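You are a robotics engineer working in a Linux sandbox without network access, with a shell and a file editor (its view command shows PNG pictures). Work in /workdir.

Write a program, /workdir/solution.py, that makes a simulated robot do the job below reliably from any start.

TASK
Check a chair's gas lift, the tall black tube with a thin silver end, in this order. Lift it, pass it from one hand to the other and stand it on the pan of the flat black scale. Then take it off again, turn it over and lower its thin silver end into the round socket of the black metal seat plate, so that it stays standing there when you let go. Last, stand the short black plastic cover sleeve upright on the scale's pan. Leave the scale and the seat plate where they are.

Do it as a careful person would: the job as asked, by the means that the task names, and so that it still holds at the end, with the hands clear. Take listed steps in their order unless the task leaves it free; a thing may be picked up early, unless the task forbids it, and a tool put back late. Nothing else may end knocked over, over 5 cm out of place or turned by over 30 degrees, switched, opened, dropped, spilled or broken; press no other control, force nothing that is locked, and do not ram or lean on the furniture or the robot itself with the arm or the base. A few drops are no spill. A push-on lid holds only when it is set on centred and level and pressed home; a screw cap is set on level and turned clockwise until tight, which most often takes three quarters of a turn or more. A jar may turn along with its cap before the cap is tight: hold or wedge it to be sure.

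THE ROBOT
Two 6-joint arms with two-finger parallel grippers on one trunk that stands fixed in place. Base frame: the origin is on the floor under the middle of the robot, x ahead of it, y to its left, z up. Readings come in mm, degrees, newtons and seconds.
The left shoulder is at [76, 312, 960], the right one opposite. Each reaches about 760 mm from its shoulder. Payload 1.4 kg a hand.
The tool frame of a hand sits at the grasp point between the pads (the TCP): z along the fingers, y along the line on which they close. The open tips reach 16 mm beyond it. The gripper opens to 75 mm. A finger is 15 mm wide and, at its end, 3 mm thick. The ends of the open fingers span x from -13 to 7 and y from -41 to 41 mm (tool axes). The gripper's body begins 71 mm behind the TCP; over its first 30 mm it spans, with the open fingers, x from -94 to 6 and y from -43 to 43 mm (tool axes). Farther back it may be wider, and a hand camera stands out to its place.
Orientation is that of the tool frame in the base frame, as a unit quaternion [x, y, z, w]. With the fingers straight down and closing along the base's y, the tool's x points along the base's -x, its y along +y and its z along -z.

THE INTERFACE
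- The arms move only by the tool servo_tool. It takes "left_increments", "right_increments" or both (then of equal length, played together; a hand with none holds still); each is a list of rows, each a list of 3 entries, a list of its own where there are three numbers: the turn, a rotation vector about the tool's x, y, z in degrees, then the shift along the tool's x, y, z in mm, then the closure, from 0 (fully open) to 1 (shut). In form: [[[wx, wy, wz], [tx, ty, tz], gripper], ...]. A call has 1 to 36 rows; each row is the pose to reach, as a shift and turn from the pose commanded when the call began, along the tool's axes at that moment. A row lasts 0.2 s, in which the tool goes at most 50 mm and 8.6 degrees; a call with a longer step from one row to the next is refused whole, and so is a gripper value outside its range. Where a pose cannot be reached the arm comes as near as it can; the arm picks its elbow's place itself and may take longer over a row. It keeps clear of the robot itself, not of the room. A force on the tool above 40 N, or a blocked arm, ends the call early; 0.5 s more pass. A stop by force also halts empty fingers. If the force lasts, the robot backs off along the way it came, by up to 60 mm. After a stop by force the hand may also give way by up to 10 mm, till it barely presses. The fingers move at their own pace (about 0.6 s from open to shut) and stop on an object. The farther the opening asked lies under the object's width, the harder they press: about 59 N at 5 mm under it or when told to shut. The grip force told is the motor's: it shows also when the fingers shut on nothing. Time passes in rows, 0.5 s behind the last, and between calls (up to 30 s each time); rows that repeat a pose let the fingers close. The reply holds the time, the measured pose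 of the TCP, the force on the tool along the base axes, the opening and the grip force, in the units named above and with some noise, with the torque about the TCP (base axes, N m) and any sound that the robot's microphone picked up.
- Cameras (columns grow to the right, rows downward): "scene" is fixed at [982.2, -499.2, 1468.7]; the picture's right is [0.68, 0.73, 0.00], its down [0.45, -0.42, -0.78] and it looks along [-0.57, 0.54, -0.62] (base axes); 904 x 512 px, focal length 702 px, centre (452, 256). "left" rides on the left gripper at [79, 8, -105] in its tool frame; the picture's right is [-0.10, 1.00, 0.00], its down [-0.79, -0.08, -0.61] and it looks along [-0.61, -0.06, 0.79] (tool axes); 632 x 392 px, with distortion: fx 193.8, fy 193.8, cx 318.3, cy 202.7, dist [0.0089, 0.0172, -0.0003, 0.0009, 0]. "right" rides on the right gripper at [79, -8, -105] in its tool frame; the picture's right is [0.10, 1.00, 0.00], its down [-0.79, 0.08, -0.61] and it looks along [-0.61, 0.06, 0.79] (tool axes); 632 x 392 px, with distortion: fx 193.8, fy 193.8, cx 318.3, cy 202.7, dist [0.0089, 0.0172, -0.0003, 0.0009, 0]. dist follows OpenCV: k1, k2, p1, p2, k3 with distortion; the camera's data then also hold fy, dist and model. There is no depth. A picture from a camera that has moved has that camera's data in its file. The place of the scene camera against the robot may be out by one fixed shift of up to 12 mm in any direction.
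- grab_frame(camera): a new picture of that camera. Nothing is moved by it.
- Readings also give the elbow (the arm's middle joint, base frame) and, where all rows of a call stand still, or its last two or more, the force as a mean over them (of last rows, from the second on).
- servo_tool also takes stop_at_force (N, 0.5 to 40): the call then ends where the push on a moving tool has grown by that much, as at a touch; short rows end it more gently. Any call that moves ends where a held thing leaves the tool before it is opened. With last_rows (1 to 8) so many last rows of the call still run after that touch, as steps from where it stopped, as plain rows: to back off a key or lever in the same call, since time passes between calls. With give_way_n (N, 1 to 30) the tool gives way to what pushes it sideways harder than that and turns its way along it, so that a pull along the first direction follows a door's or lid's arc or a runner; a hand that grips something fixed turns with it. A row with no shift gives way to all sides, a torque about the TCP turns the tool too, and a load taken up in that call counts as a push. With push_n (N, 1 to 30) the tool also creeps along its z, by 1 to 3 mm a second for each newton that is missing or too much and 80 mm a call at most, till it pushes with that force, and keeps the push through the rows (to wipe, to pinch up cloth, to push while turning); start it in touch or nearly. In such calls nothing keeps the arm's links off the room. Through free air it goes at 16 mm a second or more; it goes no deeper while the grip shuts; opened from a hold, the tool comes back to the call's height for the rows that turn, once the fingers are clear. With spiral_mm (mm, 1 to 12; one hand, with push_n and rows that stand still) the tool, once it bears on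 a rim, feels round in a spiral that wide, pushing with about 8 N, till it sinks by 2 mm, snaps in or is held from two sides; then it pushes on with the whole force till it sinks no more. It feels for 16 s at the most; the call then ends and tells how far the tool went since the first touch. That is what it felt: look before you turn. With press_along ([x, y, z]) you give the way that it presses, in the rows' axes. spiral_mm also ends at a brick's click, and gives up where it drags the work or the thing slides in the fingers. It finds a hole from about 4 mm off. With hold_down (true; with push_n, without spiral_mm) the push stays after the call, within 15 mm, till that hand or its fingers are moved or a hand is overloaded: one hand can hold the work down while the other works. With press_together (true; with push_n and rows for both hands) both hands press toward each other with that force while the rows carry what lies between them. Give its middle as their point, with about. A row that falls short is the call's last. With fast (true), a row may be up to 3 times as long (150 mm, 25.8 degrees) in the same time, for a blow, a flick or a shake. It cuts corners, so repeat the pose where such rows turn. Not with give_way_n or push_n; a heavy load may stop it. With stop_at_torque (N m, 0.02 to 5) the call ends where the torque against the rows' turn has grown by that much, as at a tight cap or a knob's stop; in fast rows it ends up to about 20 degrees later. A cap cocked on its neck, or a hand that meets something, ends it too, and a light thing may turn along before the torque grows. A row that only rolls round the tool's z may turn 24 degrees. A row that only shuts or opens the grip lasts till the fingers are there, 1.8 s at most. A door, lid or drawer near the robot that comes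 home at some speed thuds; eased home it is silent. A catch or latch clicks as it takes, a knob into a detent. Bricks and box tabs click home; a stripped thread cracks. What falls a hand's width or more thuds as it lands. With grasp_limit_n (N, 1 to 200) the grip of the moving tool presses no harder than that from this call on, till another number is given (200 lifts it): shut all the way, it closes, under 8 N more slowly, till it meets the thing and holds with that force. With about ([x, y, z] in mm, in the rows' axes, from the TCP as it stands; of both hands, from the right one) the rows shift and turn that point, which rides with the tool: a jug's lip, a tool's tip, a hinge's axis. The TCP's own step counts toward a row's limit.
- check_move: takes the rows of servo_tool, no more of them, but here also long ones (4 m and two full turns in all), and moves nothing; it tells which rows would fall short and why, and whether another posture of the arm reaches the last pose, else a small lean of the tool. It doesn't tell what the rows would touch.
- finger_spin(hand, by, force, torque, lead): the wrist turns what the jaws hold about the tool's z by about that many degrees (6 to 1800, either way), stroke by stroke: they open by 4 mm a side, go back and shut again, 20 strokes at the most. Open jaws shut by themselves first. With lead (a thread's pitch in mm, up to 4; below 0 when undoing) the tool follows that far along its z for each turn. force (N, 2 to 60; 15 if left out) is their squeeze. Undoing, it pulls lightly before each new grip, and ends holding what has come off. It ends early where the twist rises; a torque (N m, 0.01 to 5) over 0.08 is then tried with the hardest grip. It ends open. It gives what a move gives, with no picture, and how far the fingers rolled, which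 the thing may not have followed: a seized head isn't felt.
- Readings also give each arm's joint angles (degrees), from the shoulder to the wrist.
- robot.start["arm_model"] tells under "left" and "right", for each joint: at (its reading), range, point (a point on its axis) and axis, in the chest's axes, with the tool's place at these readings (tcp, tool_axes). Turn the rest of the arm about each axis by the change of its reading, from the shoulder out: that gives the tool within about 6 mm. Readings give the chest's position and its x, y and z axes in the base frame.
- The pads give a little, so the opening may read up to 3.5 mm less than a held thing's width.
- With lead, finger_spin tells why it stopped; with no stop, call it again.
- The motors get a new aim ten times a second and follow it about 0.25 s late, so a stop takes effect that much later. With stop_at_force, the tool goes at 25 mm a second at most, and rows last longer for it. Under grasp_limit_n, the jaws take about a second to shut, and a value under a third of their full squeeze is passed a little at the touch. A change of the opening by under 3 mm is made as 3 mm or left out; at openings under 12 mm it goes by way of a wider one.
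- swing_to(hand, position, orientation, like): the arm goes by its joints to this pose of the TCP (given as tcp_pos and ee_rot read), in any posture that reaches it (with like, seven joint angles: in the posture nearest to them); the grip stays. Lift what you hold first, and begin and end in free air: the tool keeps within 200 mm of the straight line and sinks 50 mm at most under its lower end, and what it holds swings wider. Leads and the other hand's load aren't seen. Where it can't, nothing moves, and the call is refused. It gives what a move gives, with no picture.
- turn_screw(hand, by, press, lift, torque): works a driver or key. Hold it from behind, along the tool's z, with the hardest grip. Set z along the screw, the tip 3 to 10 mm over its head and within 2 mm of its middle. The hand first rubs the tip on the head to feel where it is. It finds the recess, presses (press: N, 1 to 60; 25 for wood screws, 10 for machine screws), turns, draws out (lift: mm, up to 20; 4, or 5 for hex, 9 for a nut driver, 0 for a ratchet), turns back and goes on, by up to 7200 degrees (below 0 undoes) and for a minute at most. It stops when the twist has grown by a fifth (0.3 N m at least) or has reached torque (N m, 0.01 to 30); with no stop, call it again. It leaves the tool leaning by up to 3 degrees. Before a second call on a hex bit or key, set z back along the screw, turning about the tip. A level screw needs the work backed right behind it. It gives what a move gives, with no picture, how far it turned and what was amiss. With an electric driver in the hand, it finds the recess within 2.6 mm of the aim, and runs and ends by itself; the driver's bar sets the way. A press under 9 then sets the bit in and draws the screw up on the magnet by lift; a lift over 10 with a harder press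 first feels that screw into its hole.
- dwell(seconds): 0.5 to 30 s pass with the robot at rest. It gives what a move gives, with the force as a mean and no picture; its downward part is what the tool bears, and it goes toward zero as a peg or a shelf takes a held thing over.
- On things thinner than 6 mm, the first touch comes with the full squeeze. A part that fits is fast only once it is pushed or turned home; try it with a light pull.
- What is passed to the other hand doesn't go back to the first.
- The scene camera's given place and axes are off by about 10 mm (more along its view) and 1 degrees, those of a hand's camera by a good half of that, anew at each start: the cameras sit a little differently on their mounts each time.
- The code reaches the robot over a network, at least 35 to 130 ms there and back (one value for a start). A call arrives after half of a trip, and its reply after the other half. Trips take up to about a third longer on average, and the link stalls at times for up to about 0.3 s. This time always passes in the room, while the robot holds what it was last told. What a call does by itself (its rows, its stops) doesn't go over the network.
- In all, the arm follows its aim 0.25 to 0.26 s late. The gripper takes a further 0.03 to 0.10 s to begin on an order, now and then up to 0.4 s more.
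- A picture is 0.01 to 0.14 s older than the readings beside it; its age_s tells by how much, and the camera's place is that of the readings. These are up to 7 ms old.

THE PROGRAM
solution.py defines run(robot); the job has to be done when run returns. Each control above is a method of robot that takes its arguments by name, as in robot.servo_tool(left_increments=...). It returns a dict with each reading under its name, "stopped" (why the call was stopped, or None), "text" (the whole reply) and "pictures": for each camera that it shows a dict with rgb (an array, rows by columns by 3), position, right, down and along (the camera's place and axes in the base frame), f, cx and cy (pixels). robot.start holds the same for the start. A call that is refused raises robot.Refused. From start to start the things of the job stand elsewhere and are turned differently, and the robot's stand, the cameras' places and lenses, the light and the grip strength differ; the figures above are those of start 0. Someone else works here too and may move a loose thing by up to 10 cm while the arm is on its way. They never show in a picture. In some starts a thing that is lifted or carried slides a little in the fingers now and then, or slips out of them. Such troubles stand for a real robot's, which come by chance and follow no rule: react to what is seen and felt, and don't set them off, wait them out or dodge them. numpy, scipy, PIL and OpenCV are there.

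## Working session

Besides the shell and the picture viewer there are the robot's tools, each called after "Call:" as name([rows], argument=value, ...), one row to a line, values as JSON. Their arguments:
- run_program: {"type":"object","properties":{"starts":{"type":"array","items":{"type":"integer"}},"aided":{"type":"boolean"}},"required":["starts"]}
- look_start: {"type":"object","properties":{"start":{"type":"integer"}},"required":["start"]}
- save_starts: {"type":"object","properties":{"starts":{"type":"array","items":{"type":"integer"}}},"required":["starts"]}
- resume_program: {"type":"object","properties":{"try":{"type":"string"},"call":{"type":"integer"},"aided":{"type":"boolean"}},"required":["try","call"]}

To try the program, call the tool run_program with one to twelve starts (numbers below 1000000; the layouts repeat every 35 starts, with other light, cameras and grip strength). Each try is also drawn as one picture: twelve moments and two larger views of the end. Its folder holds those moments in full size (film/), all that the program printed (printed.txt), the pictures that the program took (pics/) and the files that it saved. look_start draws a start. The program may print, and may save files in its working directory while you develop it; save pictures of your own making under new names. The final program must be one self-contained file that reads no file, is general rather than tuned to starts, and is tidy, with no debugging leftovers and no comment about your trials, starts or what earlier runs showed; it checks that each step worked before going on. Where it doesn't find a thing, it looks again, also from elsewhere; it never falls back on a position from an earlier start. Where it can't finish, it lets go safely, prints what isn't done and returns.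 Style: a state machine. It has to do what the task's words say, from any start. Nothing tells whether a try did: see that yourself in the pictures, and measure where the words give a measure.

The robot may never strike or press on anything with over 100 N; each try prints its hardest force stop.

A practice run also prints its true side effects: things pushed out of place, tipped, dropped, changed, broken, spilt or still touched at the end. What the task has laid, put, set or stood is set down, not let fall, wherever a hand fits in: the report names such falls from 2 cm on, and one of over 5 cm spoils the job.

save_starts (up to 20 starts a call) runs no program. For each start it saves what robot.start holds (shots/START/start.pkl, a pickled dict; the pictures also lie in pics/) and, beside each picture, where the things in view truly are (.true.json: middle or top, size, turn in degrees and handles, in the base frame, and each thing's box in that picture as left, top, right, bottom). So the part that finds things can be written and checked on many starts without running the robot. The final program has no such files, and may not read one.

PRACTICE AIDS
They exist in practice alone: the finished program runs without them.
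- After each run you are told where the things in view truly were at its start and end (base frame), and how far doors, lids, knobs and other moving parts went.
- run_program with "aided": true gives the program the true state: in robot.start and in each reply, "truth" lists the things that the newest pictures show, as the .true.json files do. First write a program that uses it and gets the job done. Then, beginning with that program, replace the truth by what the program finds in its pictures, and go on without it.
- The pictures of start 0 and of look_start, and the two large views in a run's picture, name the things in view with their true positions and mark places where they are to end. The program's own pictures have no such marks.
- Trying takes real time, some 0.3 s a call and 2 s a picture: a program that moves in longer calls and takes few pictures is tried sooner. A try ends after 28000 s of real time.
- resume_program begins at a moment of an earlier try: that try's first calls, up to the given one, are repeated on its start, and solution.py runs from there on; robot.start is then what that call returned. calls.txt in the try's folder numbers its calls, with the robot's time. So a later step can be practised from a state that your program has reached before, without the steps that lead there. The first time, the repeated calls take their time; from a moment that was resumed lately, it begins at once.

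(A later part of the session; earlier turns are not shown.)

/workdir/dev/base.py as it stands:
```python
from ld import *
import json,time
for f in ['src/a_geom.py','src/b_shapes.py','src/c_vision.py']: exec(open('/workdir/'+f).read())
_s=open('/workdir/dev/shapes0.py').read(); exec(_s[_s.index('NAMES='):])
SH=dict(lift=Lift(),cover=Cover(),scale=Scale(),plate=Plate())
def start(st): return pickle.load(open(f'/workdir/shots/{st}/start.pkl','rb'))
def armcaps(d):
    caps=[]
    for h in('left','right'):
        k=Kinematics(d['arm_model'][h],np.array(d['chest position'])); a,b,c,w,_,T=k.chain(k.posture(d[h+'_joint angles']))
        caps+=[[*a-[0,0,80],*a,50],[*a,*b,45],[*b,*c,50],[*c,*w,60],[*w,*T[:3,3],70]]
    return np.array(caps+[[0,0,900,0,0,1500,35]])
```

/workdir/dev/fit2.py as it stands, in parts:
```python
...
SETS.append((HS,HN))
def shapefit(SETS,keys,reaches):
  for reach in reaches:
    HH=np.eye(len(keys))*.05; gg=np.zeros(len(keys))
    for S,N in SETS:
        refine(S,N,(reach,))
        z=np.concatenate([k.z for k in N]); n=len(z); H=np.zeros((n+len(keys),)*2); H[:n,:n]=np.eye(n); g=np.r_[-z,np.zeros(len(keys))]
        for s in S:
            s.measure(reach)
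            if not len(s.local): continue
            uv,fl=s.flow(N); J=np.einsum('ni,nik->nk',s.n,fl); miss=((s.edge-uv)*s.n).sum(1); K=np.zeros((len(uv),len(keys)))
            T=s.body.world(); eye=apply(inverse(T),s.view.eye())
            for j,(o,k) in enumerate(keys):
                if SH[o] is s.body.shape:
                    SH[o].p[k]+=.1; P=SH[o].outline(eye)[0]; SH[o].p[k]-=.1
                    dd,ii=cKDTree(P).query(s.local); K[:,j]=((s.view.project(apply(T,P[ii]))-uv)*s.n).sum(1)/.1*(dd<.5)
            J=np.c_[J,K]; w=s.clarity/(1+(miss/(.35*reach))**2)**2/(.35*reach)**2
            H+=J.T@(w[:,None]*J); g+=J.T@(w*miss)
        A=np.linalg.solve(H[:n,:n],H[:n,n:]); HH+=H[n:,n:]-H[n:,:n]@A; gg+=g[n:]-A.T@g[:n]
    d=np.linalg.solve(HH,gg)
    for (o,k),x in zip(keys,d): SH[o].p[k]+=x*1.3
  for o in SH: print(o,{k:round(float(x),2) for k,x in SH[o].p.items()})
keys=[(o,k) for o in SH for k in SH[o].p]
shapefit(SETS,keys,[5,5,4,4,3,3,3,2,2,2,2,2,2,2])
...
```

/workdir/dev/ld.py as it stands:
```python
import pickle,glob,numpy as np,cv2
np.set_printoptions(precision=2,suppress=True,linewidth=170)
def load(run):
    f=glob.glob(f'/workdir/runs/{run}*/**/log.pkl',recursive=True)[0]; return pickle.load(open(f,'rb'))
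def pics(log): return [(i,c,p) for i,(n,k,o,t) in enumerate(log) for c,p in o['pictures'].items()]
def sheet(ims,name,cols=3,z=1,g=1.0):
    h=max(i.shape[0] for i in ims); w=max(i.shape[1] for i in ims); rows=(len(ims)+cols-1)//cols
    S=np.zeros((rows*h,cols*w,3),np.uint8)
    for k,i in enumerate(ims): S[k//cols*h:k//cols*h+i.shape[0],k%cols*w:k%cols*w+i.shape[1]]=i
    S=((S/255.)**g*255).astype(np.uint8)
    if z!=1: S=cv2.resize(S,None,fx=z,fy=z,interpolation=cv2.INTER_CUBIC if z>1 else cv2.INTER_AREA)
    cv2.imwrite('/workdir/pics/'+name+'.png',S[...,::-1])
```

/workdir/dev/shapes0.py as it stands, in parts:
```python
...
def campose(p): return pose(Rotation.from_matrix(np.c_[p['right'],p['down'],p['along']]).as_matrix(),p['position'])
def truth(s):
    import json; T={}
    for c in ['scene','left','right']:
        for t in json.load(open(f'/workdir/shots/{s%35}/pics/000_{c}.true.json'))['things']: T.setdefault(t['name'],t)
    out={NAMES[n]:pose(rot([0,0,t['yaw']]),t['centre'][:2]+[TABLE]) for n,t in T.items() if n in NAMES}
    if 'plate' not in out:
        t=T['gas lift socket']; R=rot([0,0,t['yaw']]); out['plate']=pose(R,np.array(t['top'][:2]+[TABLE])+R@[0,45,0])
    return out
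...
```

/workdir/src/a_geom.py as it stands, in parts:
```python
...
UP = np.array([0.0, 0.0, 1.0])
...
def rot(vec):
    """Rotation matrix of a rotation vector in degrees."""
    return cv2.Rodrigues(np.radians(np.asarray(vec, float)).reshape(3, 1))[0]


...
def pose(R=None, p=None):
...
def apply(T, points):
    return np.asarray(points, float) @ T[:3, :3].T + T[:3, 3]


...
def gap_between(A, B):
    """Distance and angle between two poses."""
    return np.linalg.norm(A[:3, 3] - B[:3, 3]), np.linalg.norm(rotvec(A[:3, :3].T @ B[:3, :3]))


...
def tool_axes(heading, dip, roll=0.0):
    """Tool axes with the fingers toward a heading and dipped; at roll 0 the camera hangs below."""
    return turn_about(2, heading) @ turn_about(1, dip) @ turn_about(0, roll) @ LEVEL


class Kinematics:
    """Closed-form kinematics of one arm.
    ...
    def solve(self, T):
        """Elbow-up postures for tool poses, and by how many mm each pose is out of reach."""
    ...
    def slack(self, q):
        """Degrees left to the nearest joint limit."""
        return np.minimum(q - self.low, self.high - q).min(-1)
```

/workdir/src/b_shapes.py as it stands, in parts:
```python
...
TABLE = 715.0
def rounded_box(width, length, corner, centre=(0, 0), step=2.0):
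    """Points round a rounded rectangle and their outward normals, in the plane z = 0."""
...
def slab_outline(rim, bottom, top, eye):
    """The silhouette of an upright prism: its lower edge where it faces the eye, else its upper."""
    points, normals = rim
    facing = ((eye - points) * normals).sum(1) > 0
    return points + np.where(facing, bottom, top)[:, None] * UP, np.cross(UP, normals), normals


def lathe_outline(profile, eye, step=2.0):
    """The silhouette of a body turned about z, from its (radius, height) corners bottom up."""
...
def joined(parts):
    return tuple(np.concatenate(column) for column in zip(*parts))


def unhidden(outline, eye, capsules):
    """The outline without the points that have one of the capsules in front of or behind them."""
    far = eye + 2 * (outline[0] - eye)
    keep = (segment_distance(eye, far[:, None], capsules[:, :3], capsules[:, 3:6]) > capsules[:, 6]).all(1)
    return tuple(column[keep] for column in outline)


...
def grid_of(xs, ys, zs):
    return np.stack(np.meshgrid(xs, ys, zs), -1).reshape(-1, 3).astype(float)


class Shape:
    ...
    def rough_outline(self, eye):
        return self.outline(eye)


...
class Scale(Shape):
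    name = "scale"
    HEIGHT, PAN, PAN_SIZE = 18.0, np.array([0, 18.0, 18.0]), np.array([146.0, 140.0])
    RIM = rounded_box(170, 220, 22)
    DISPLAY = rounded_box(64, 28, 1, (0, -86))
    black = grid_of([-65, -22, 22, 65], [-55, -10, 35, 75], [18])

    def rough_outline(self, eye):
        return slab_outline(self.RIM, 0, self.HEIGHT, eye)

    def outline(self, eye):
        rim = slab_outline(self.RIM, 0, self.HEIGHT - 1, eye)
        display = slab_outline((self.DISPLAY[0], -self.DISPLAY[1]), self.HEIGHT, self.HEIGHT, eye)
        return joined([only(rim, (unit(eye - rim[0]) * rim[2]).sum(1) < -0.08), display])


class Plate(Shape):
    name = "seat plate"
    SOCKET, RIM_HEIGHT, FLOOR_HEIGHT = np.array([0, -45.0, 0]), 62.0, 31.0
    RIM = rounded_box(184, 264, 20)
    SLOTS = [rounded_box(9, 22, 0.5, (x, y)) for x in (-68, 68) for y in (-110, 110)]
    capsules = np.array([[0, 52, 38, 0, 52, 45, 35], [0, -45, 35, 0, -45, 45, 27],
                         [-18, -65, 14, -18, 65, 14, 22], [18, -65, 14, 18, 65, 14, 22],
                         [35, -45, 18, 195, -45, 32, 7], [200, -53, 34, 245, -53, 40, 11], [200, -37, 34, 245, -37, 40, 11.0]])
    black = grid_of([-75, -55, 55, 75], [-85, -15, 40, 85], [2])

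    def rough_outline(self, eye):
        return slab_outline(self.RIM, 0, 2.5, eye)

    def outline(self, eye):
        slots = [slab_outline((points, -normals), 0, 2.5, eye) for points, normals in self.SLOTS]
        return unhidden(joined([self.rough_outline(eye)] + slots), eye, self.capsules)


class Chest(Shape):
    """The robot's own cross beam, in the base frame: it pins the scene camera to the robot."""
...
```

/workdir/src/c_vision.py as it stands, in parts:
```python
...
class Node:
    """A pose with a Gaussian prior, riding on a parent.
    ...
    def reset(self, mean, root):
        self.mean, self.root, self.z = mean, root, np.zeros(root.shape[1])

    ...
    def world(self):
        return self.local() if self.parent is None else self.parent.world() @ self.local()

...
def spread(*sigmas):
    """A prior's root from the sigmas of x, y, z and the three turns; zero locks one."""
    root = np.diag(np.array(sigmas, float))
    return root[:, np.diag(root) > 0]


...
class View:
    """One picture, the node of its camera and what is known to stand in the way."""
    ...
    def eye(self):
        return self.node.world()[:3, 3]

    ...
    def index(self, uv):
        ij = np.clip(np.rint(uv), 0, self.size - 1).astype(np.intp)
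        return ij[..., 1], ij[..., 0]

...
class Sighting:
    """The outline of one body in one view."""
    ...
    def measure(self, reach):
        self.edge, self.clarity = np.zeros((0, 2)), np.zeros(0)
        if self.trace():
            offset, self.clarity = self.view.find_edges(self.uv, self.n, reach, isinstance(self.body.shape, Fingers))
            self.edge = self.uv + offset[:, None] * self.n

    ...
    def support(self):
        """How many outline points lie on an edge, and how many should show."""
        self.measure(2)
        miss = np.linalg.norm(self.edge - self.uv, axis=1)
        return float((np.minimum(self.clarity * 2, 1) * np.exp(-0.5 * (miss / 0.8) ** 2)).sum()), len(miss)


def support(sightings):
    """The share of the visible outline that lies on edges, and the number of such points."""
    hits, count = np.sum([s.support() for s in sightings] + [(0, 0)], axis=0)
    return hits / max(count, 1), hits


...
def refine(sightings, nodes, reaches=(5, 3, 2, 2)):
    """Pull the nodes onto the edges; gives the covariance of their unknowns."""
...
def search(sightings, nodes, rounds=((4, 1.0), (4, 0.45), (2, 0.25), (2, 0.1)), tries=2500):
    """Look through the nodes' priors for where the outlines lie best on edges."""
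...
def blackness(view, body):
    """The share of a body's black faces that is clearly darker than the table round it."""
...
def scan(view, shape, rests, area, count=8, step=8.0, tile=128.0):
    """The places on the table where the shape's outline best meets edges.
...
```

View /workdir/pics/a.png

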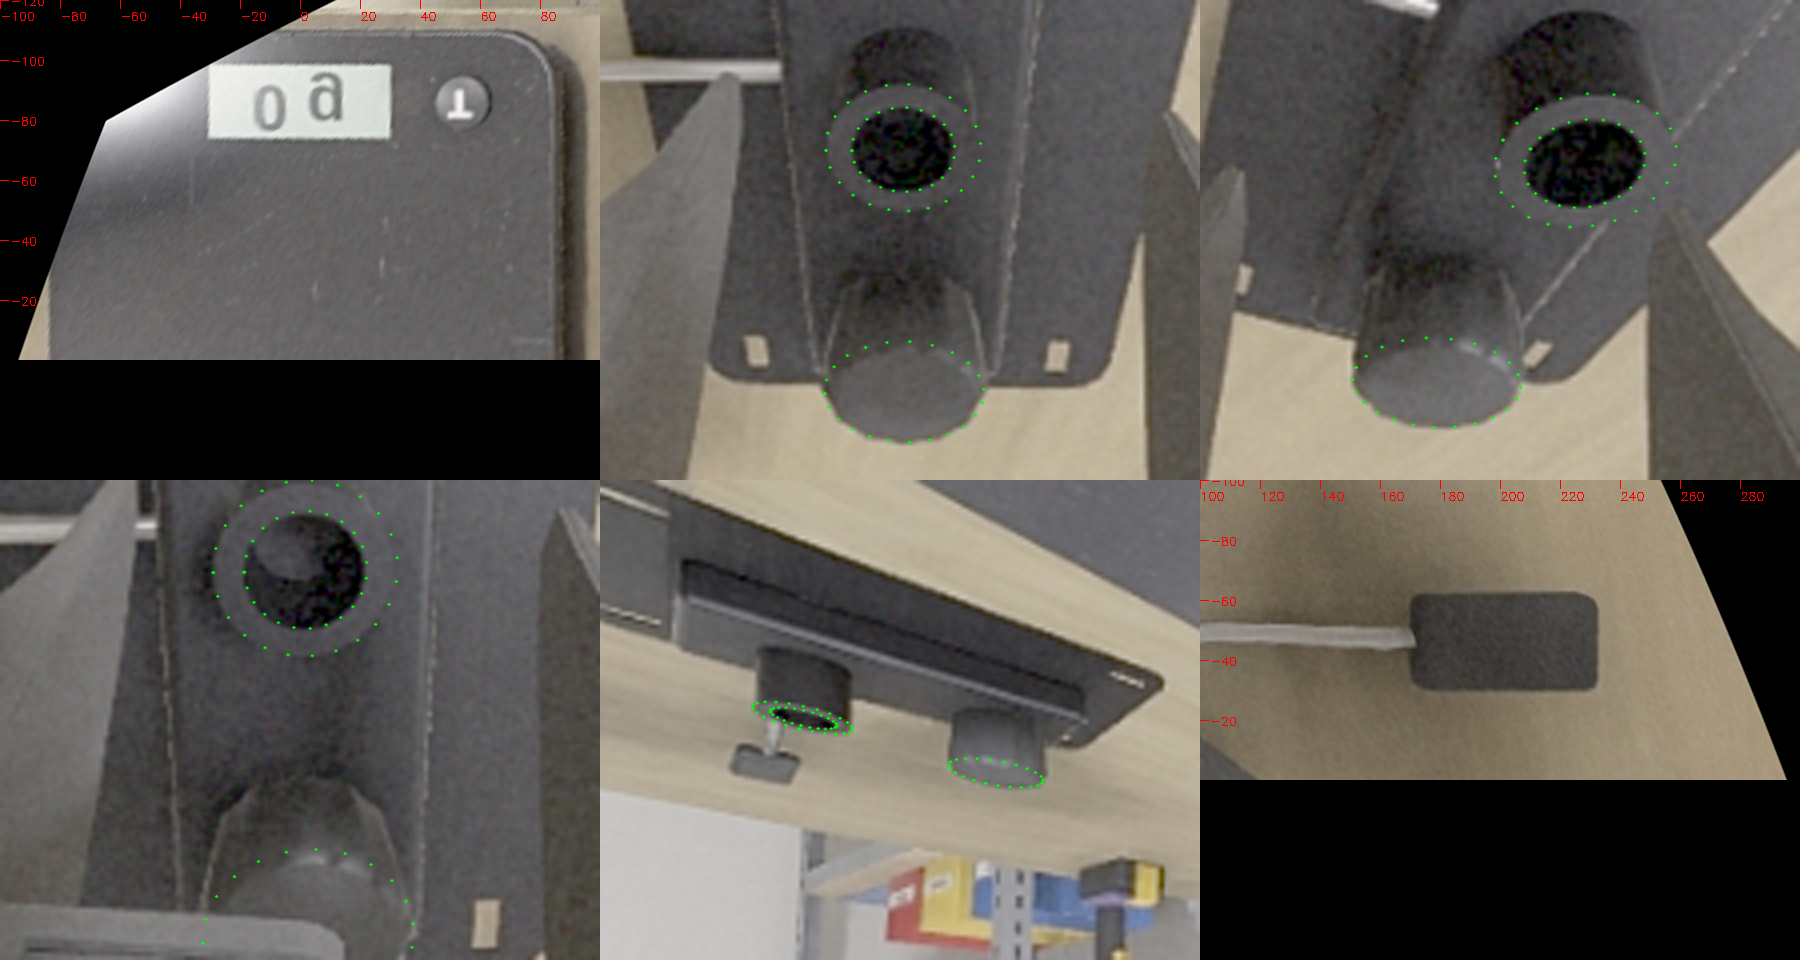

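```bash
cd /workdir; python3 - <<'E'
s=open('src/b_shapes.py').read()
s=s.replace("DISPLAY = rounded_box(64, 28, 1, (0, -86))","DISPLAY = rounded_box(60, 24, 0.5, (0, -86.2))")
s=s.replace("""[35, -45, 18, 195, -45, 32, 7], [200, -53, 34, 245, -53, 40, 11], [200, -37, 34, 245, -37, 40, 11.0]])""","""[35, -45, 16, 170, -45, 30, 8], [178, -52, 33, 225, -52, 37, 11], [178, -38, 33, 225, -38, 37, 11.0]])""")
s=s.replace("""    SLOTS = [""","""    HANDLE, BORE = rounded_box(62, 32, 5, (201, -45)), rounded_box(28.02, 28.02, 14, SOCKET[:2])
    LEVER = grid_of(np.arange(42, 90, 4), [-45], [16])
    SLOTS = [""")
s=s.replace("""        return unhidden(joined([self.rough_outline(eye)] + slots), eye, self.capsules)
""","""        return joined([unhidden(joined([self.rough_outline(eye)] + slots), eye, self.capsules),
                       unhidden(slab_outline(self.HANDLE, 30, 39, eye), eye, self.capsules[[0, 1, 4]]),
                       unhidden(slab_outline(self.BORE, self.RIM_HEIGHT, self.RIM_HEIGHT, eye), eye, self.capsules[:1])])
""")
open('src/b_shapes.py','w').write(s)
E
cat > dev/det1.py <<'E'
exec(open('base.py').read())
import sys
AREA=(220,988,-640,512)
def facing(eye): return [pose(rot([0,0,0]))]
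def spun(eye): return [pose(rot([0,0,a])) for a in range(0,180,6)]
for st in range(int(sys.argv[1]),35,2):
    d=start(st); p=d['pictures']['scene']; t0=time.time()
    cam=Node(campose(p),spread(10,10,10,.7,.7,.7)); v=View(p,cam,armcaps(d)); chest=Node(np.eye(4),shape=Chest())
    S=[Sighting(v,chest)]; search(S,[cam]); refine(S,[cam]); out=f'{st} chest {support(S)[0]:.2f} '
    B={}; TR=truth(st)
    for k,rests in(('plate',spun),('scale',spun),('lift',facing),('cover',facing)):
        C=[]
        for T in scan(v,SH[k],rests,AREA):
            for flip in((0,180) if rests is spun else (0,)):
                b=Node(T@pose(rot([0,0,flip])),spread(8,8,4,0,0,4 if rests is spun else 0),shape=SH[k]); s=[Sighting(v,b,B.values())]
                refine(s,[b],(6,4,2)); sh,hits=support(s); C.append((hits/(hits/max(sh,.01)+25),blackness(v,b),b))
        C.sort(key=lambda c:-c[0]-.3*c[1]); b=C[0][2]; T=b.world(); T[2,3]=TABLE; b.reset(T,spread(5,5,0,0,0,2 if rests is spun else 0)); B[k]=b
        other=[c for c in C if gap_between(c[2].world(),T)[0]>30]; flip=[c for c in C if gap_between(c[2].world(),T)[0]<30 and gap_between(c[2].world(),T)[1]>90]
        out+=f'| {k} {C[0][0]:.2f},{C[0][1]:.1f} '+(f'fl {flip[0][0]:.2f} ' if flip else '')+(f'o {other[0][0]:.2f},{other[0][1]:.1f} ' if other else '')
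    S=[Sighting(v,b,B.values()) for b in list(B.values())+[chest]]; refine(S,[cam]+list(B.values()))
    out+=' ERR '+' '.join(f'{gap_between(B[k].world(),TR[k])[0]:.1f}'+(f'/{gap_between(B[k].world(),TR[k])[1]:.0f}' if k in('plate','scale') else '') for k in B)
    print(out,f'{time.time()-t0:.0f}s',flush=True)
E
cd dev; export OMP_NUM_THREADS=1 OPENBLAS_NUM_THREADS=1; (python3 det1.py 0 > /tmp/a.txt & python3 det1.py 1 > /tmp/b.txt; wait); sort -n /tmp/a.txt /tmp/b.txt
```

```text
0 chest 0.90 | plate 0.76,1.0 fl 0.62 o 0.39,0.9 | scale 0.76,1.0 fl 0.57 o 0.63,0.9 | lift 0.72,1.0 o 0.54,1.0 | cover 0.77,1.0 o 0.18,1.0  ERR 2.3/0 2.8/0 2.8 3.7 3s
1 chest 0.89 | plate 0.83,1.0 fl 0.71 o 0.39,1.0 | scale 0.81,1.0 fl 0.56 o 0.65,1.0 | lift 0.78,1.0 o 0.36,1.0 | cover 0.74,1.0 o 0.30,1.0  ERR 2.0/0 1.7/0 1.8 3.1 3s
2 chest 0.87 | plate 0.81,1.0 fl 0.68 o 0.40,1.0 | scale 0.82,1.0 fl 0.56 o 0.61,1.0 | lift 0.79,1.0 o 0.37,0.9 | cover 0.77,1.0 o 0.31,1.0  ERR 4.5/0 3.8/0 2.9 6.4 3s
3 chest 0.88 | plate 0.84,1.0 fl 0.73 o 0.39,1.0 | scale 0.76,1.0 fl 0.49 o 0.73,0.9 | lift 0.76,1.0 o 0.46,1.0 | cover 0.78,1.0 o 0.25,1.0  ERR 1.1/0 0.8/0 2.0 1.5 2s
4 chest 0.80 | plate 0.84,1.0 fl 0.68 o 0.40,1.0 | scale 0.70,1.0 fl 0.67 o 0.64,0.2 | lift 0.71,1.0 o 0.37,1.0 | cover 0.70,1.0 o 0.27,1.0  ERR 0.7/0 260.3/110 4.1 2.5 3s
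5 chest 0.98 | plate 0.84,0.9 fl 0.70 o 0.40,0.6 | scale 0.82,0.7 fl 0.62 o 0.66,0.9 | lift 0.77,1.0 o 0.40,1.0 | cover 0.75,1.0 o 0.27,1.0  ERR 0.5/0 0.3/0 1.2 0.7 3s
6 chest 0.87 | plate 0.89,1.0 fl 0.69 o 0.51,1.0 | scale 0.82,1.0 fl 0.56 o 0.75,1.0 | lift 0.75,1.0 o 0.34,1.0 | cover 0.75,1.0 o 0.22,1.0  ERR 0.7/1 0.8/0 1.8 1.6 3s
7 chest 0.97 | plate 0.90,0.9 fl 0.71 o 0.41,1.0 | scale 0.80,1.0 fl 0.58 o 0.73,0.9 | lift 0.72,1.0 o 0.43,1.0 | cover 0.74,1.0 o 0.29,1.0  ERR 1.2/0 1.1/0 2.0 2.3 3s
8 chest 0.87 | plate 0.77,1.0 fl 0.69 o 0.38,1.0 | scale 0.76,1.0 fl 0.50 o 0.70,0.9 | lift 0.76,1.0 o 0.37,1.0 | cover 0.67,1.0 o 0.27,1.0  ERR 2.2/0 0.9/0 0.6 2.0 3s
9 chest 0.80 | plate 0.86,0.9 fl 0.74 o 0.26,0.8 | scale 0.62,1.0 fl 0.49 o 0.36,1.0 | lift 0.65,1.0 o 0.30,1.0 | cover 0.57,1.0 o 0.20,1.0  ERR 0.8/0 286.5/158 2.3 1.4 3s
10 chest 0.86 | plate 0.88,1.0 fl 0.71 o 0.37,1.0 | scale 0.73,1.0 fl 0.51 o 0.66,1.0 | lift 0.70,1.0 o 0.31,1.0 | cover 0.74,1.0 o 0.27,1.0  ERR 0.6/0 1.2/0 1.6 1.1 3s
11 chest 0.96 | plate 0.87,0.9 fl 0.76 o 0.39,1.0 | scale 0.81,1.0 fl 0.56 o 0.72,0.9 | lift 0.75,1.0 o 0.40,1.0 | cover 0.75,1.0 o 0.38,1.0  ERR 0.3/0 0.5/0 1.4 0.8 3s
12 chest 0.67 | plate 0.83,1.0 fl 0.67 o 0.37,1.0 | scale 0.73,1.0 fl 0.64 o 0.58,1.0 | lift 0.66,1.0 o 0.32,1.0 | cover 0.73,1.0 o 0.27,1.0  ERR 2.1/0 273.4/64 3.5 2.8 3s
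13 chest 0.96 | plate 0.87,1.0 fl 0.75 o 0.32,0.9 | scale 0.66,0.5 fl 0.48 o 0.33,0.9 | lift 0.74,1.0 o 0.38,1.0 | cover 0.71,1.0 o 0.28,1.0  ERR 1.1/0 0.6/0 1.5 1.6 3s
14 chest 0.89 | plate 0.80,1.0 fl 0.68 o 0.31,1.0 | scale 0.80,1.0 fl 0.54 o 0.63,0.9 | lift 0.78,1.0 o 0.51,1.0 | cover 0.72,1.0 o 0.28,1.0  ERR 0.7/0 0.8/0 1.7 1.2 3s
15 chest 0.91 | plate 0.88,1.0 fl 0.71 o 0.44,1.0 | scale 0.79,1.0 fl 0.56 o 0.73,0.9 | lift 0.46,1.0 o 0.24,1.0 | cover 0.74,1.0 o 0.23,1.0  ERR 0.7/0 1.2/0 2.7 0.9 3s
16 chest 0.90 | plate 0.86,1.0 fl 0.74 o 0.33,1.0 | scale 0.80,0.9 fl 0.54 o 0.74,0.9 | lift 0.78,1.0 o 0.34,1.0 | cover 0.70,1.0 o 0.25,1.0  ERR 1.2/0 0.7/0 1.1 0.9 3s
17 chest 0.86 | plate 0.84,1.0 fl 0.70 o 0.41,1.0 | scale 0.77,1.0 fl 0.54 o 0.55,1.0 | lift 0.70,1.0 o 0.33,1.0 | cover 0.70,1.0 o 0.24,1.0  ERR 5.0/1 3.8/0 2.6 5.1 3s
18 chest 0.88 | plate 0.83,1.0 fl 0.76 o 0.46,0.9 | scale 0.82,1.0 fl 0.58 o 0.76,1.0 | lift 0.77,1.0 o 0.33,1.0 | cover 0.78,1.0 o 0.25,1.0  ERR 1.2/0 1.5/0 3.2 2.4 3s
19 chest 0.86 | plate 0.80,1.0 fl 0.69 o 0.41,0.9 | scale 0.72,0.9 fl 0.54 o 0.65,1.0 | lift 0.67,1.0 o 0.40,1.0 | cover 0.75,1.0 o 0.28,1.0  ERR 3.0/0 2.1/0 2.2 5.5 3s
20 chest 0.92 | plate 0.84,1.0 fl 0.81 o 0.40,1.0 | scale 0.82,1.0 fl 0.55 o 0.69,0.9 | lift 0.79,1.0 o 0.32,1.0 | cover 0.79,1.0 o 0.25,1.0  ERR 1.1/0 1.0/0 2.8 1.8 3s
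21 chest 0.88 | plate 0.85,0.9 fl 0.74 o 0.37,1.0 | scale 0.82,1.0 fl 0.59 o 0.61,0.9 | lift 0.75,1.0 o 0.18,0.7 | cover 0.76,1.0 o 0.26,1.0  ERR 3.7/0 2.9/0 2.5 4.7 3s
22 chest 0.91 | plate 0.79,1.0 fl 0.63 o 0.42,1.0 | scale 0.81,1.0 fl 0.56 o 0.72,0.9 | lift 0.78,1.0 o 0.31,1.0 | cover 0.79,1.0 o 0.25,1.0  ERR 0.9/0 1.4/0 3.0 2.8 3s
23 chest 0.83 | plate 0.86,1.0 fl 0.70 o 0.39,1.0 | scale 0.75,1.0 fl 0.49 o 0.41,0.9 | lift 0.78,1.0 o 0.35,1.0 | cover 0.75,1.0 o 0.30,1.0  ERR 3.4/0 2.1/0 2.3 3.5 3s
24 chest 0.77 | plate 0.86,1.0 fl 0.70 o 0.42,0.9 | scale 0.76,0.9 fl 0.68 o 0.73,0.8 | lift 0.74,1.0 o 0.38,1.0 | cover 0.71,1.0 o 0.27,0.9  ERR 0.9/0 310.1/83 2.6 1.7 3s
25 chest 0.92 | plate 0.87,1.0 fl 0.74 o 0.31,1.0 | scale 0.84,1.0 fl 0.58 o 0.73,0.9 | lift 0.71,1.0 o 0.36,1.0 | cover 0.70,1.0 o 0.27,1.0  ERR 1.5/0 1.0/0 0.9 1.8 3s
26 chest 0.91 | plate 0.86,1.0 fl 0.75 o 0.34,0.9 | scale 0.82,1.0 fl 0.56 o 0.62,1.0 | lift 0.79,1.0 o 0.28,1.0 | cover 0.76,1.0 o 0.24,1.0  ERR 0.8/0 0.9/0 2.2 2.2 3s
27 chest 0.82 | plate 0.83,0.9 fl 0.77 o 0.34,0.9 | scale 0.80,1.0 fl 0.55 o 0.68,1.0 | lift 0.75,1.0 o 0.37,1.0 | cover 0.72,1.0 o 0.27,1.0  ERR 1.0/0 1.4/0 3.1 1.5 3s
28 chest 0.87 | plate 0.85,1.0 fl 0.68 o 0.27,1.0 | scale 0.63,1.0 fl 0.38 o 0.50,1.0 | lift 0.79,1.0 o 0.32,1.0 | cover 0.72,1.0 o 0.27,1.0  ERR 1.8/0 0.6/0 0.7 0.4 3s
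29 chest 0.88 | plate 0.88,1.0 fl 0.74 o 0.46,1.0 | scale 0.80,1.0 fl 0.56 o 0.64,0.9 | lift 0.77,1.0 o 0.47,1.0 | cover 0.77,1.0 o 0.39,1.0  ERR 1.4/0 1.6/0 2.8 2.5 3s
30 chest 0.88 | plate 0.84,1.0 fl 0.68 o 0.31,1.0 | scale 0.76,1.0 fl 0.63 o 0.69,1.0 | lift 0.78,1.0 o 0.50,1.0 | cover 0.75,1.0 o 0.24,1.0  ERR 1.1/1 262.3/150 2.1 1.4 3s
31 chest 0.72 | plate 0.78,1.0 fl 0.75 o 0.45,1.0 | scale 0.68,1.0 fl 0.52 o 0.66,0.8 | lift 0.64,1.0 o 0.33,1.0 | cover 0.71,1.0 o 0.27,0.8  ERR 10.3/1 280.0/165 11.1 10.8 3s
32 chest 0.82 | plate 0.79,1.0 fl 0.61 o 0.40,1.0 | scale 0.81,1.0 fl 0.57 o 0.76,0.9 | lift 0.76,1.0 o 0.32,1.0 | cover 0.77,1.0 o 0.25,1.0  ERR 1.3/0 2.3/0 4.4 3.1 3s
33 chest 0.92 | plate 0.90,1.0 fl 0.74 o 0.26,0.9 | scale 0.82,0.3 fl 0.58 o 0.57,1.0 | lift 0.76,1.0 o 0.34,1.0 | cover 0.70,1.0 o 0.36,1.0  ERR 1.0/0 1.1/0 2.2 2.0 3s
34 chest 0.89 | plate 0.85,1.0 fl 0.77 o 0.51,1.0 | scale 0.80,1.0 fl 0.59 o 0.74,1.0 | lift 0.76,1.0 o 0.36,1.0 | cover 0.78,1.0 o 0.35,1.0  ERR 0.9/0 1.2/0 2.1 1.5 3s
```

```bash
cd /workdir/dev; cat > fit5.py <<'E'
exec(open('base.py').read())
import sys
from scipy.spatial import cKDTree
src=open('fit2.py').read(); exec(src[src.index('def shapefit'):src.index('keys=[(o,k)')])
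G=float(sys.argv[1])
class Ch(Shape):
    p=dict(x0=-79,x1=162.5,y=432.6,z0=794.5,z1=858)
    def outline(s,eye):
        p=s.p; q,n=rounded_box(240,860,1,step=8); q=q*[(p['x1']-p['x0'])/240,p['y']/430,1]+[(p['x1']+p['x0'])/2,0,0]
        return slab_outline((q,n),p['z0'],p['z1'],eye)
class Li(Lift):
    p=dict(r0=22,r=25,h1=30,h=191.5)
    def outline(s,eye):
        p=s.p; return unhidden(lathe_outline([(p['r0'],0),(p['r'],p['h1']),(p['r'],p['h'])],eye),eye,np.array([[0,0,200,0,0,280,17.]]))
class Co(Cover):
    p=dict(r=33.7,h1=62,r2=28.1,h=77)
    def outline(s,eye):
        p=s.p; return lathe_outline([(p['r'],0),(p['r'],p['h1']),(p['r2'],p['h'])],eye)
Scale.p=Plate.p={}
SH.update(chest=Ch(),lift=Li(),cover=Co())
def mk(p,cam,caps=None):
    v=View(p,cam,caps); return v
def lin(v):
    g=v.rgb.astype(np.float32)@np.float32([.5,.4,.1]); v.grey=cv2.GaussianBlur((g/160)**G*160,(0,0),.6); v.maps={}
SETS=[]
for st in range(35):
    d=start(st); p=d['pictures']['scene']; cam=Node(campose(p),spread(10,10,10,.7,.7,.7)); v=mk(p,cam,armcaps(d))
    B={k:Node(T,spread(.3,.3,0,0,0,.3),shape=SH[k]) for k,T in truth(st).items()}
    S=[Sighting(v,b,B.values()) for b in list(B.values())+[Node(np.eye(4),shape=SH['chest'])]]
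    search(S,[cam]); refine(S,[cam]+list(B.values())); lin(v); SETS.append((S,[cam]+list(B.values())))
L=load('003'); HS=[]
B={k:Node(T,spread(.4,.4,0,0,0,.3),shape=SH[k]) for k,T in truth(0).items()}
for i,c,p in pics(L):
    if c=='scene': continue
    cam=Node(campose(p),spread(10,10,10,3,3,3)); v=View(p,cam)
    poly=np.array([(262,172),(280,172),(280,275),(370,275),(370,165),(392,165),(530,290),(480,392),(180,392),(145,290)]); cv2.fillPoly(v.clear,[poly],0)
    S=[Sighting(v,b,B.values()) for b in B.values()]; search(S,[cam]); refine(S,[cam]); HS+=S; lin(v)
SETS.append((HS,list(B.values())+[s.view.node for s in HS[::4]]))
shapefit(SETS,[(o,k) for o in SH for k in SH[o].p],[4,3,3,2,2,2,2,2,2,2,2])
for nm,SS in(('scene',[s for S,N in SETS[:35] for s in S]),('hand',HS)):
    for o in SH:
        m=[]
        for s in SS:
            if s.body.shape is SH[o]:
                s.measure(2); e=((s.edge-s.uv)*s.n).sum(1)[s.clarity>.3]; m+=list(e[np.abs(e)<1])
        if m: print(nm,o,'bias %.2f sd %.2f'%(np.mean(m),np.std(m)),end='; ')
print()
E
export OMP_NUM_THREADS=1 OPENBLAS_NUM_THREADS=1; (python3 fit5.py 1 > /tmp/a.txt & python3 fit5.py 2.2 > /tmp/b.txt; wait); cat /tmp/a.txt /tmp/b.txt
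```

```text
lift {'r0': 21.38, 'r': 24.52, 'h1': 30.08, 'h': 191.16}
cover {'r': 33.12, 'h1': 62.23, 'r2': 27.34, 'h': 76.9}
scale {}
plate {}
chest {'x0': -79.2, 'x1': 162.38, 'y': 432.95, 'z0': 794.77, 'z1': 858.2}
scene lift bias -0.01 sd 0.20; scene cover bias -0.01 sd 0.20; scene scale bias -0.12 sd 0.22; scene plate bias -0.07 sd 0.22; scene chest bias -0.00 sd 0.15; hand lift bias -0.02 sd 0.23; hand cover bias -0.16 sd 0.20; hand scale bias -0.10 sd 0.20; hand plate bias -0.07 sd 0.25; 
lift {'r0': 21.74, 'r': 24.71, 'h1': 30.06, 'h': 190.95}
cover {'r': 33.25, 'h1': 62.06, 'r2': 27.77, 'h': 77.09}
scale {}
plate {}
chest {'x0': -79.1, 'x1': 162.57, 'y': 432.9, 'z0': 794.3, 'z1': 857.98}
scene lift bias -0.01 sd 0.20; scene cover bias -0.00 sd 0.16; scene scale bias -0.08 sd 0.20; scene plate bias -0.03 sd 0.21; scene chest bias -0.00 sd 0.14; hand lift bias 0.00 sd 0.24; hand cover bias -0.05 sd 0.18; hand scale bias -0.01 sd 0.18; hand plate bias 0.00 sd 0.26; 
```

```bash
cd /workdir/dev; cat > feas.py <<'E'
exec(open('base.py').read())
d=start(0); K=Kinematics(d['arm_model']['right'],np.array([0,0,960.]))
H=np.arange(-130,170,2.)
def best(p,dip,roll,offs):
    R=tool_axes(H,H*0+dip,H*0+roll); m=np.full(len(H),99.)
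    for back,up in offs:
        T=np.tile(np.eye(4),(len(H),1,1)); T[:,:3,:3]=R; T[:,:3,3]=p+up*UP-back*np.c_[np.cos(np.radians(H)),np.sin(np.radians(H)),0*H]
        q,sh=K.solve(T); m=np.minimum(m,np.minimum(K.slack(q),-sh/2))
        if back==up==0: q0=q
    i=m.argmax(); return m[i],H[i],q0[i]
for st in range(35):
    TR=truth(st); pan=apply(TR['scale'],Scale.PAN); so=apply(TR['plate'],Plate.SOCKET+[0,0,31]); s=150
    out=f'{st:2d} pan {np.hypot(*(pan-K.foot)[:2]):.0f} sock {np.hypot(*(so-K.foot)[:2]):.0f} '
    for r1,r2,sg in((0,180,-1),(180,0,1)):
        out+=' || '
        for e in(4,8,12,16,22):
            a=best(pan+s*UP,sg*e,r1,[(0,0),(55,0),(0,50)]); b=best(so+(290-s)*UP,-sg*e,r2,[(0,0),(55,0),(0,50)])
            out+=f'{a[0]:4.0f}/{b[0]:<4.0f}'
            if e==12 and r1==0: x=(a[2].round(),b[2].round())
    print(out,*x)
E
python3 feas.py
```

```text
 0 pan 534 sock 344  ||   -0/2    -12/7    -21/11   -29/16   -39/21   ||  -18/-48    3/-66   10/-78   14/-87   17/-93  [  53.   57.   26. -100.  -46.  -13.] [-22.  44.  24.  48.  77.  63.]
 1 pan 496 sock 452  ||   -8/-7   -20/7    -30/10   -38/14   -48/20   ||  -10/-16    6/-29   10/-40   14/-49   20/-59  [  11.   54.   36. -108.   46.   13.] [  11.   49.   11.   16.  -78. -104.]
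 2 pan 505 sock 419  ||   -6/-2   -18/6    -28/11   -36/14   -46/20   ||  -17/-24    6/-38   10/-49   14/-58   20/-69  [  52.   54.   34. -106.  -45.  -12.] [  28.   43.   24.    6.  -77. -107.]
 3 pan 527 sock 346  ||   -1/2    -14/6    -23/11   -31/15   -41/21   ||  -14/-47    6/-65   10/-77   14/-86   19/-93  [  62.   56.   28. -102.  -46.  -13.] [ 43.  43.  26.  43. -77. -67.]
 4 pan 519 sock 400  ||   -3/-0   -15/6    -25/10   -33/15   -42/20   ||  -16/-29    7/-44   10/-55   14/-65   20/-75  [  20.   55.   31. -103.   45.   12.] [  23.   41.   30.    4.  -78. -106.]
 5 pan 492 sock 412  ||   -8/-1   -21/6    -31/10   -39/14   -49/20   ||  -16/-26    6/-40   10/-52   14/-61   20/-71  [  51.   54.   37. -108.  -46.  -12.] [-17.  42.  26.   6.  78. 106.]
 6 pan 551 sock 371  ||    3/2     -9/7    -18/11   -26/15   -35/21   ||  -17/-37    2/-54    6/-66    8/-75   13/-85  [ 51.  58.  21. -97. -46. -13.] [-24.  45.  21.  42.  77.  72.]
 7 pan 445 sock 461  ||  -18/-7   -32/6    -42/10   -51/14   -61/20   ||   -4/-14    7/-27   10/-38   14/-46   20/-57  [  10.   52.   49. -119.   47.   13.] [   8.   51.    7.   21.  -78. -102.]
 8 pan 486 sock 516  ||  -10/-13  -22/6    -32/10   -40/14   -51/20   ||   -8/-3     6/-15   10/-25   14/-33   20/-43  [  38.   54.   38. -110.  -47.  -13.] [  15.   61.  -13.   28.  -78. -105.]
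 9 pan 563 sock 376  ||    6/2     -6/6    -15/10   -23/15   -33/21   ||  -15/-36   -6/-52    4/-64    8/-73    9/-83  [ 18.  60.  17. -94.  47.  13.] [ 32.  45.  20.  41. -78. -74.]
10 pan 556 sock 381  ||    4/1     -8/7    -17/11   -25/15   -34/21   ||  -16/-34   -3/-50    7/-62    9/-72   12/-82  [ 18.  59.  19. -96.  46.  13.] [-16.  38.  36.  -1.  77. 107.]
11 pan 551 sock 358  ||    3/2     -9/6    -18/11   -26/15   -35/21   ||  -17/-42    2/-59    6/-72    8/-81   13/-90  [ 51.  58.  21. -97. -46. -13.] [-22.  45.  21.  48.  77.  65.]
12 pan 607 sock 468  ||   15/-8     3/6     -6/10   -14/14   -19/20   ||  -28/-13  -12/-26   -5/-36   -4/-44    1/-55  [ 47.  66.   1. -85. -49. -14.] [  23.   52.    6.   18.  -78. -105.]
13 pan 588 sock 480  ||   11/-9    -1/6    -10/10   -18/14   -23/20   ||  -21/-10   -9/-23   -0/-33    1/-41    6/-52  [ 22.  63.   8. -89.  48.  14.] [  40.   55.   -1.   26.  -78. -100.]
14 pan 449 sock 416  ||  -17/-5   -31/7    -41/10   -50/14   -60/20   ||   -4/-25    6/-39   10/-50   14/-59   20/-70  [  44.   52.   48. -118.  -47.  -13.] [  23.   44.   23.   10.  -78. -104.]
15 pan 542 sock 715  ||    2/-38  -10/-31  -20/-27  -27/-24  -37/-22  ||  -17/26     3/21    10/16    12/11    14/4    [ 45.  57.  24. -98. -46. -13.] [-10.  94. -76.  20.  70. 145.]
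16 pan 547 sock 423  ||    3/-2    -9/6    -19/10   -26/14   -36/20   ||  -15/-23    1/-37    9/-48   10/-57   14/-68  [ 52.  58.  22. -97. -46. -13.] [  28.   45.   19.   15.  -78. -100.]
17 pan 527 sock 327  ||   -1/2    -13/7    -23/12   -31/16   -41/22   ||  -17/-57    3/-75   10/-87   14/-95   18/-95  [  47.   56.   28. -101.  -46.  -13.] [ 35.  43.  28.  50. -76. -59.]
18 pan 462 sock 398  ||  -15/-0   -28/6    -38/11   -46/15   -57/20   ||   -9/-29    7/-44   11/-56   14/-65   20/-76  [  15.   53.   45. -115.   46.   13.] [  20.   40.   31.    2.  -77. -107.]
19 pan 482 sock 519  ||  -10/-13  -23/6    -33/10   -41/14   -52/20   ||   -9/-3     6/-15   11/-24   14/-32   20/-42  [  37.   53.   40. -111.  -45.  -12.] [   7.   61.  -14.   29.  -78. -104.]
20 pan 550 sock 493  ||    3/-11   -9/7    -18/10   -26/14   -36/20   ||  -17/-8     2/-20    7/-30    9/-38   13/-48  [ 52.  58.  21. -97. -46. -13.] [  35.   56.   -4.   24.  -78. -104.]
21 pan 441 sock 436  ||  -19/-7   -33/6    -43/10   -52/14   -63/20   ||   -7/-20    6/-33   10/-44   14/-53   20/-64  [  55.   52.   49. -120.  -48.  -13.] [-27.  46.  18.  11.  78. 105.]
22 pan 474 sock 441  ||  -12/-5   -25/6    -35/11   -43/14   -54/20   ||   -9/-19    6/-32   11/-43   14/-52   20/-62  [  18.   53.   42. -112.   45.   12.] [  24.   47.   17.    9.  -77. -107.]
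23 pan 523 sock 537  ||   -2/-19  -14/1    -24/10   -32/14   -42/16   ||  -18/1      2/-11   10/-20   14/-28   18/-38  [  17.   56.   29. -102.   46.   13.] [  22.   64.  -20.   28.  -77. -108.]
24 pan 496 sock 460  ||   -8/-6   -20/6    -30/10   -38/14   -48/20   ||  -11/-14    6/-28   10/-38   14/-47   20/-57  [  51.   54.   36. -108.  -46.  -13.] [  14.   49.   11.   12.  -77. -108.]
25 pan 547 sock 326  ||    3/2     -9/7    -19/12   -26/16   -36/22   ||  -15/-57    1/-76    9/-88   10/-96   14/-95  [ 52.  58.  22. -97. -46. -13.] [ 39.  43.  28.  50. -76. -58.]
26 pan 495 sock 330  ||   -8/2    -20/7    -30/12   -38/16   -48/22   ||  -12/-55    6/-73   10/-85   14/-94   20/-94  [  51.   54.   36. -108.  -46.  -13.] [ 29.  43.  27.  50. -76. -59.]
27 pan 496 sock 406  ||   -8/-2   -20/6    -30/10   -38/15   -48/20   ||  -10/-27    6/-42   10/-53   14/-62   20/-73  [  28.   54.   36. -108.   46.   13.] [ 28.  48.  13.  39. -78. -80.]
28 pan 467 sock 389  ||  -14/2    -26/6    -37/11   -45/15   -55/21   ||   -7/-32    7/-47   10/-59   14/-68   20/-79  [  23.   53.   44. -114.   46.   13.] [-22.  48.  15.  45.  77.  73.]
29 pan 483 sock 371  ||  -10/2    -23/7    -33/11   -41/15   -51/21   ||  -10/-38    6/-54   11/-66   14/-76   20/-85  [  19.   53.   40. -111.   45.   12.] [-20.  45.  21.  42.  77.  72.]
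30 pan 523 sock 479  ||   -2/-9   -14/6    -24/10   -32/14   -42/20   ||  -15/-10    4/-23   10/-33   14/-42   19/-52  [  27.   56.   29. -102.   46.   13.] [-15.  53.   3.  18.  78. 106.]
31 pan 490 sock 415  ||   -9/-4   -21/6    -31/10   -40/14   -50/20   ||  -13/-25    6/-39   10/-51   14/-60   20/-70  [  21.   54.   38. -109.   46.   13.] [-27.  43.  24.   9.  78. 104.]
32 pan 467 sock 355  ||  -14/2    -26/7    -37/11   -45/15   -55/21   ||   -8/-43    7/-61   10/-73   14/-82   20/-92  [  47.   53.   44. -114.  -46.  -13.] [-35.  45.  22.  47.  77.  65.]
33 pan 531 sock 364  ||   -1/1    -13/6    -22/11   -30/15   -40/21   ||  -20/-40    0/-57    9/-69   14/-78   17/-88  [  47.   56.   27. -101.  -45.  -12.] [-22.  45.  22.  43.  77.  70.]
34 pan 541 sock 484  ||    1/-9   -11/6    -20/10   -28/14   -38/20   ||  -15/-9     4/-22    9/-32   11/-40   13/-51  [ 21.  57.  24. -99.  46.  13.] [  23.   55.   -1.   24.  -78. -103.]
```

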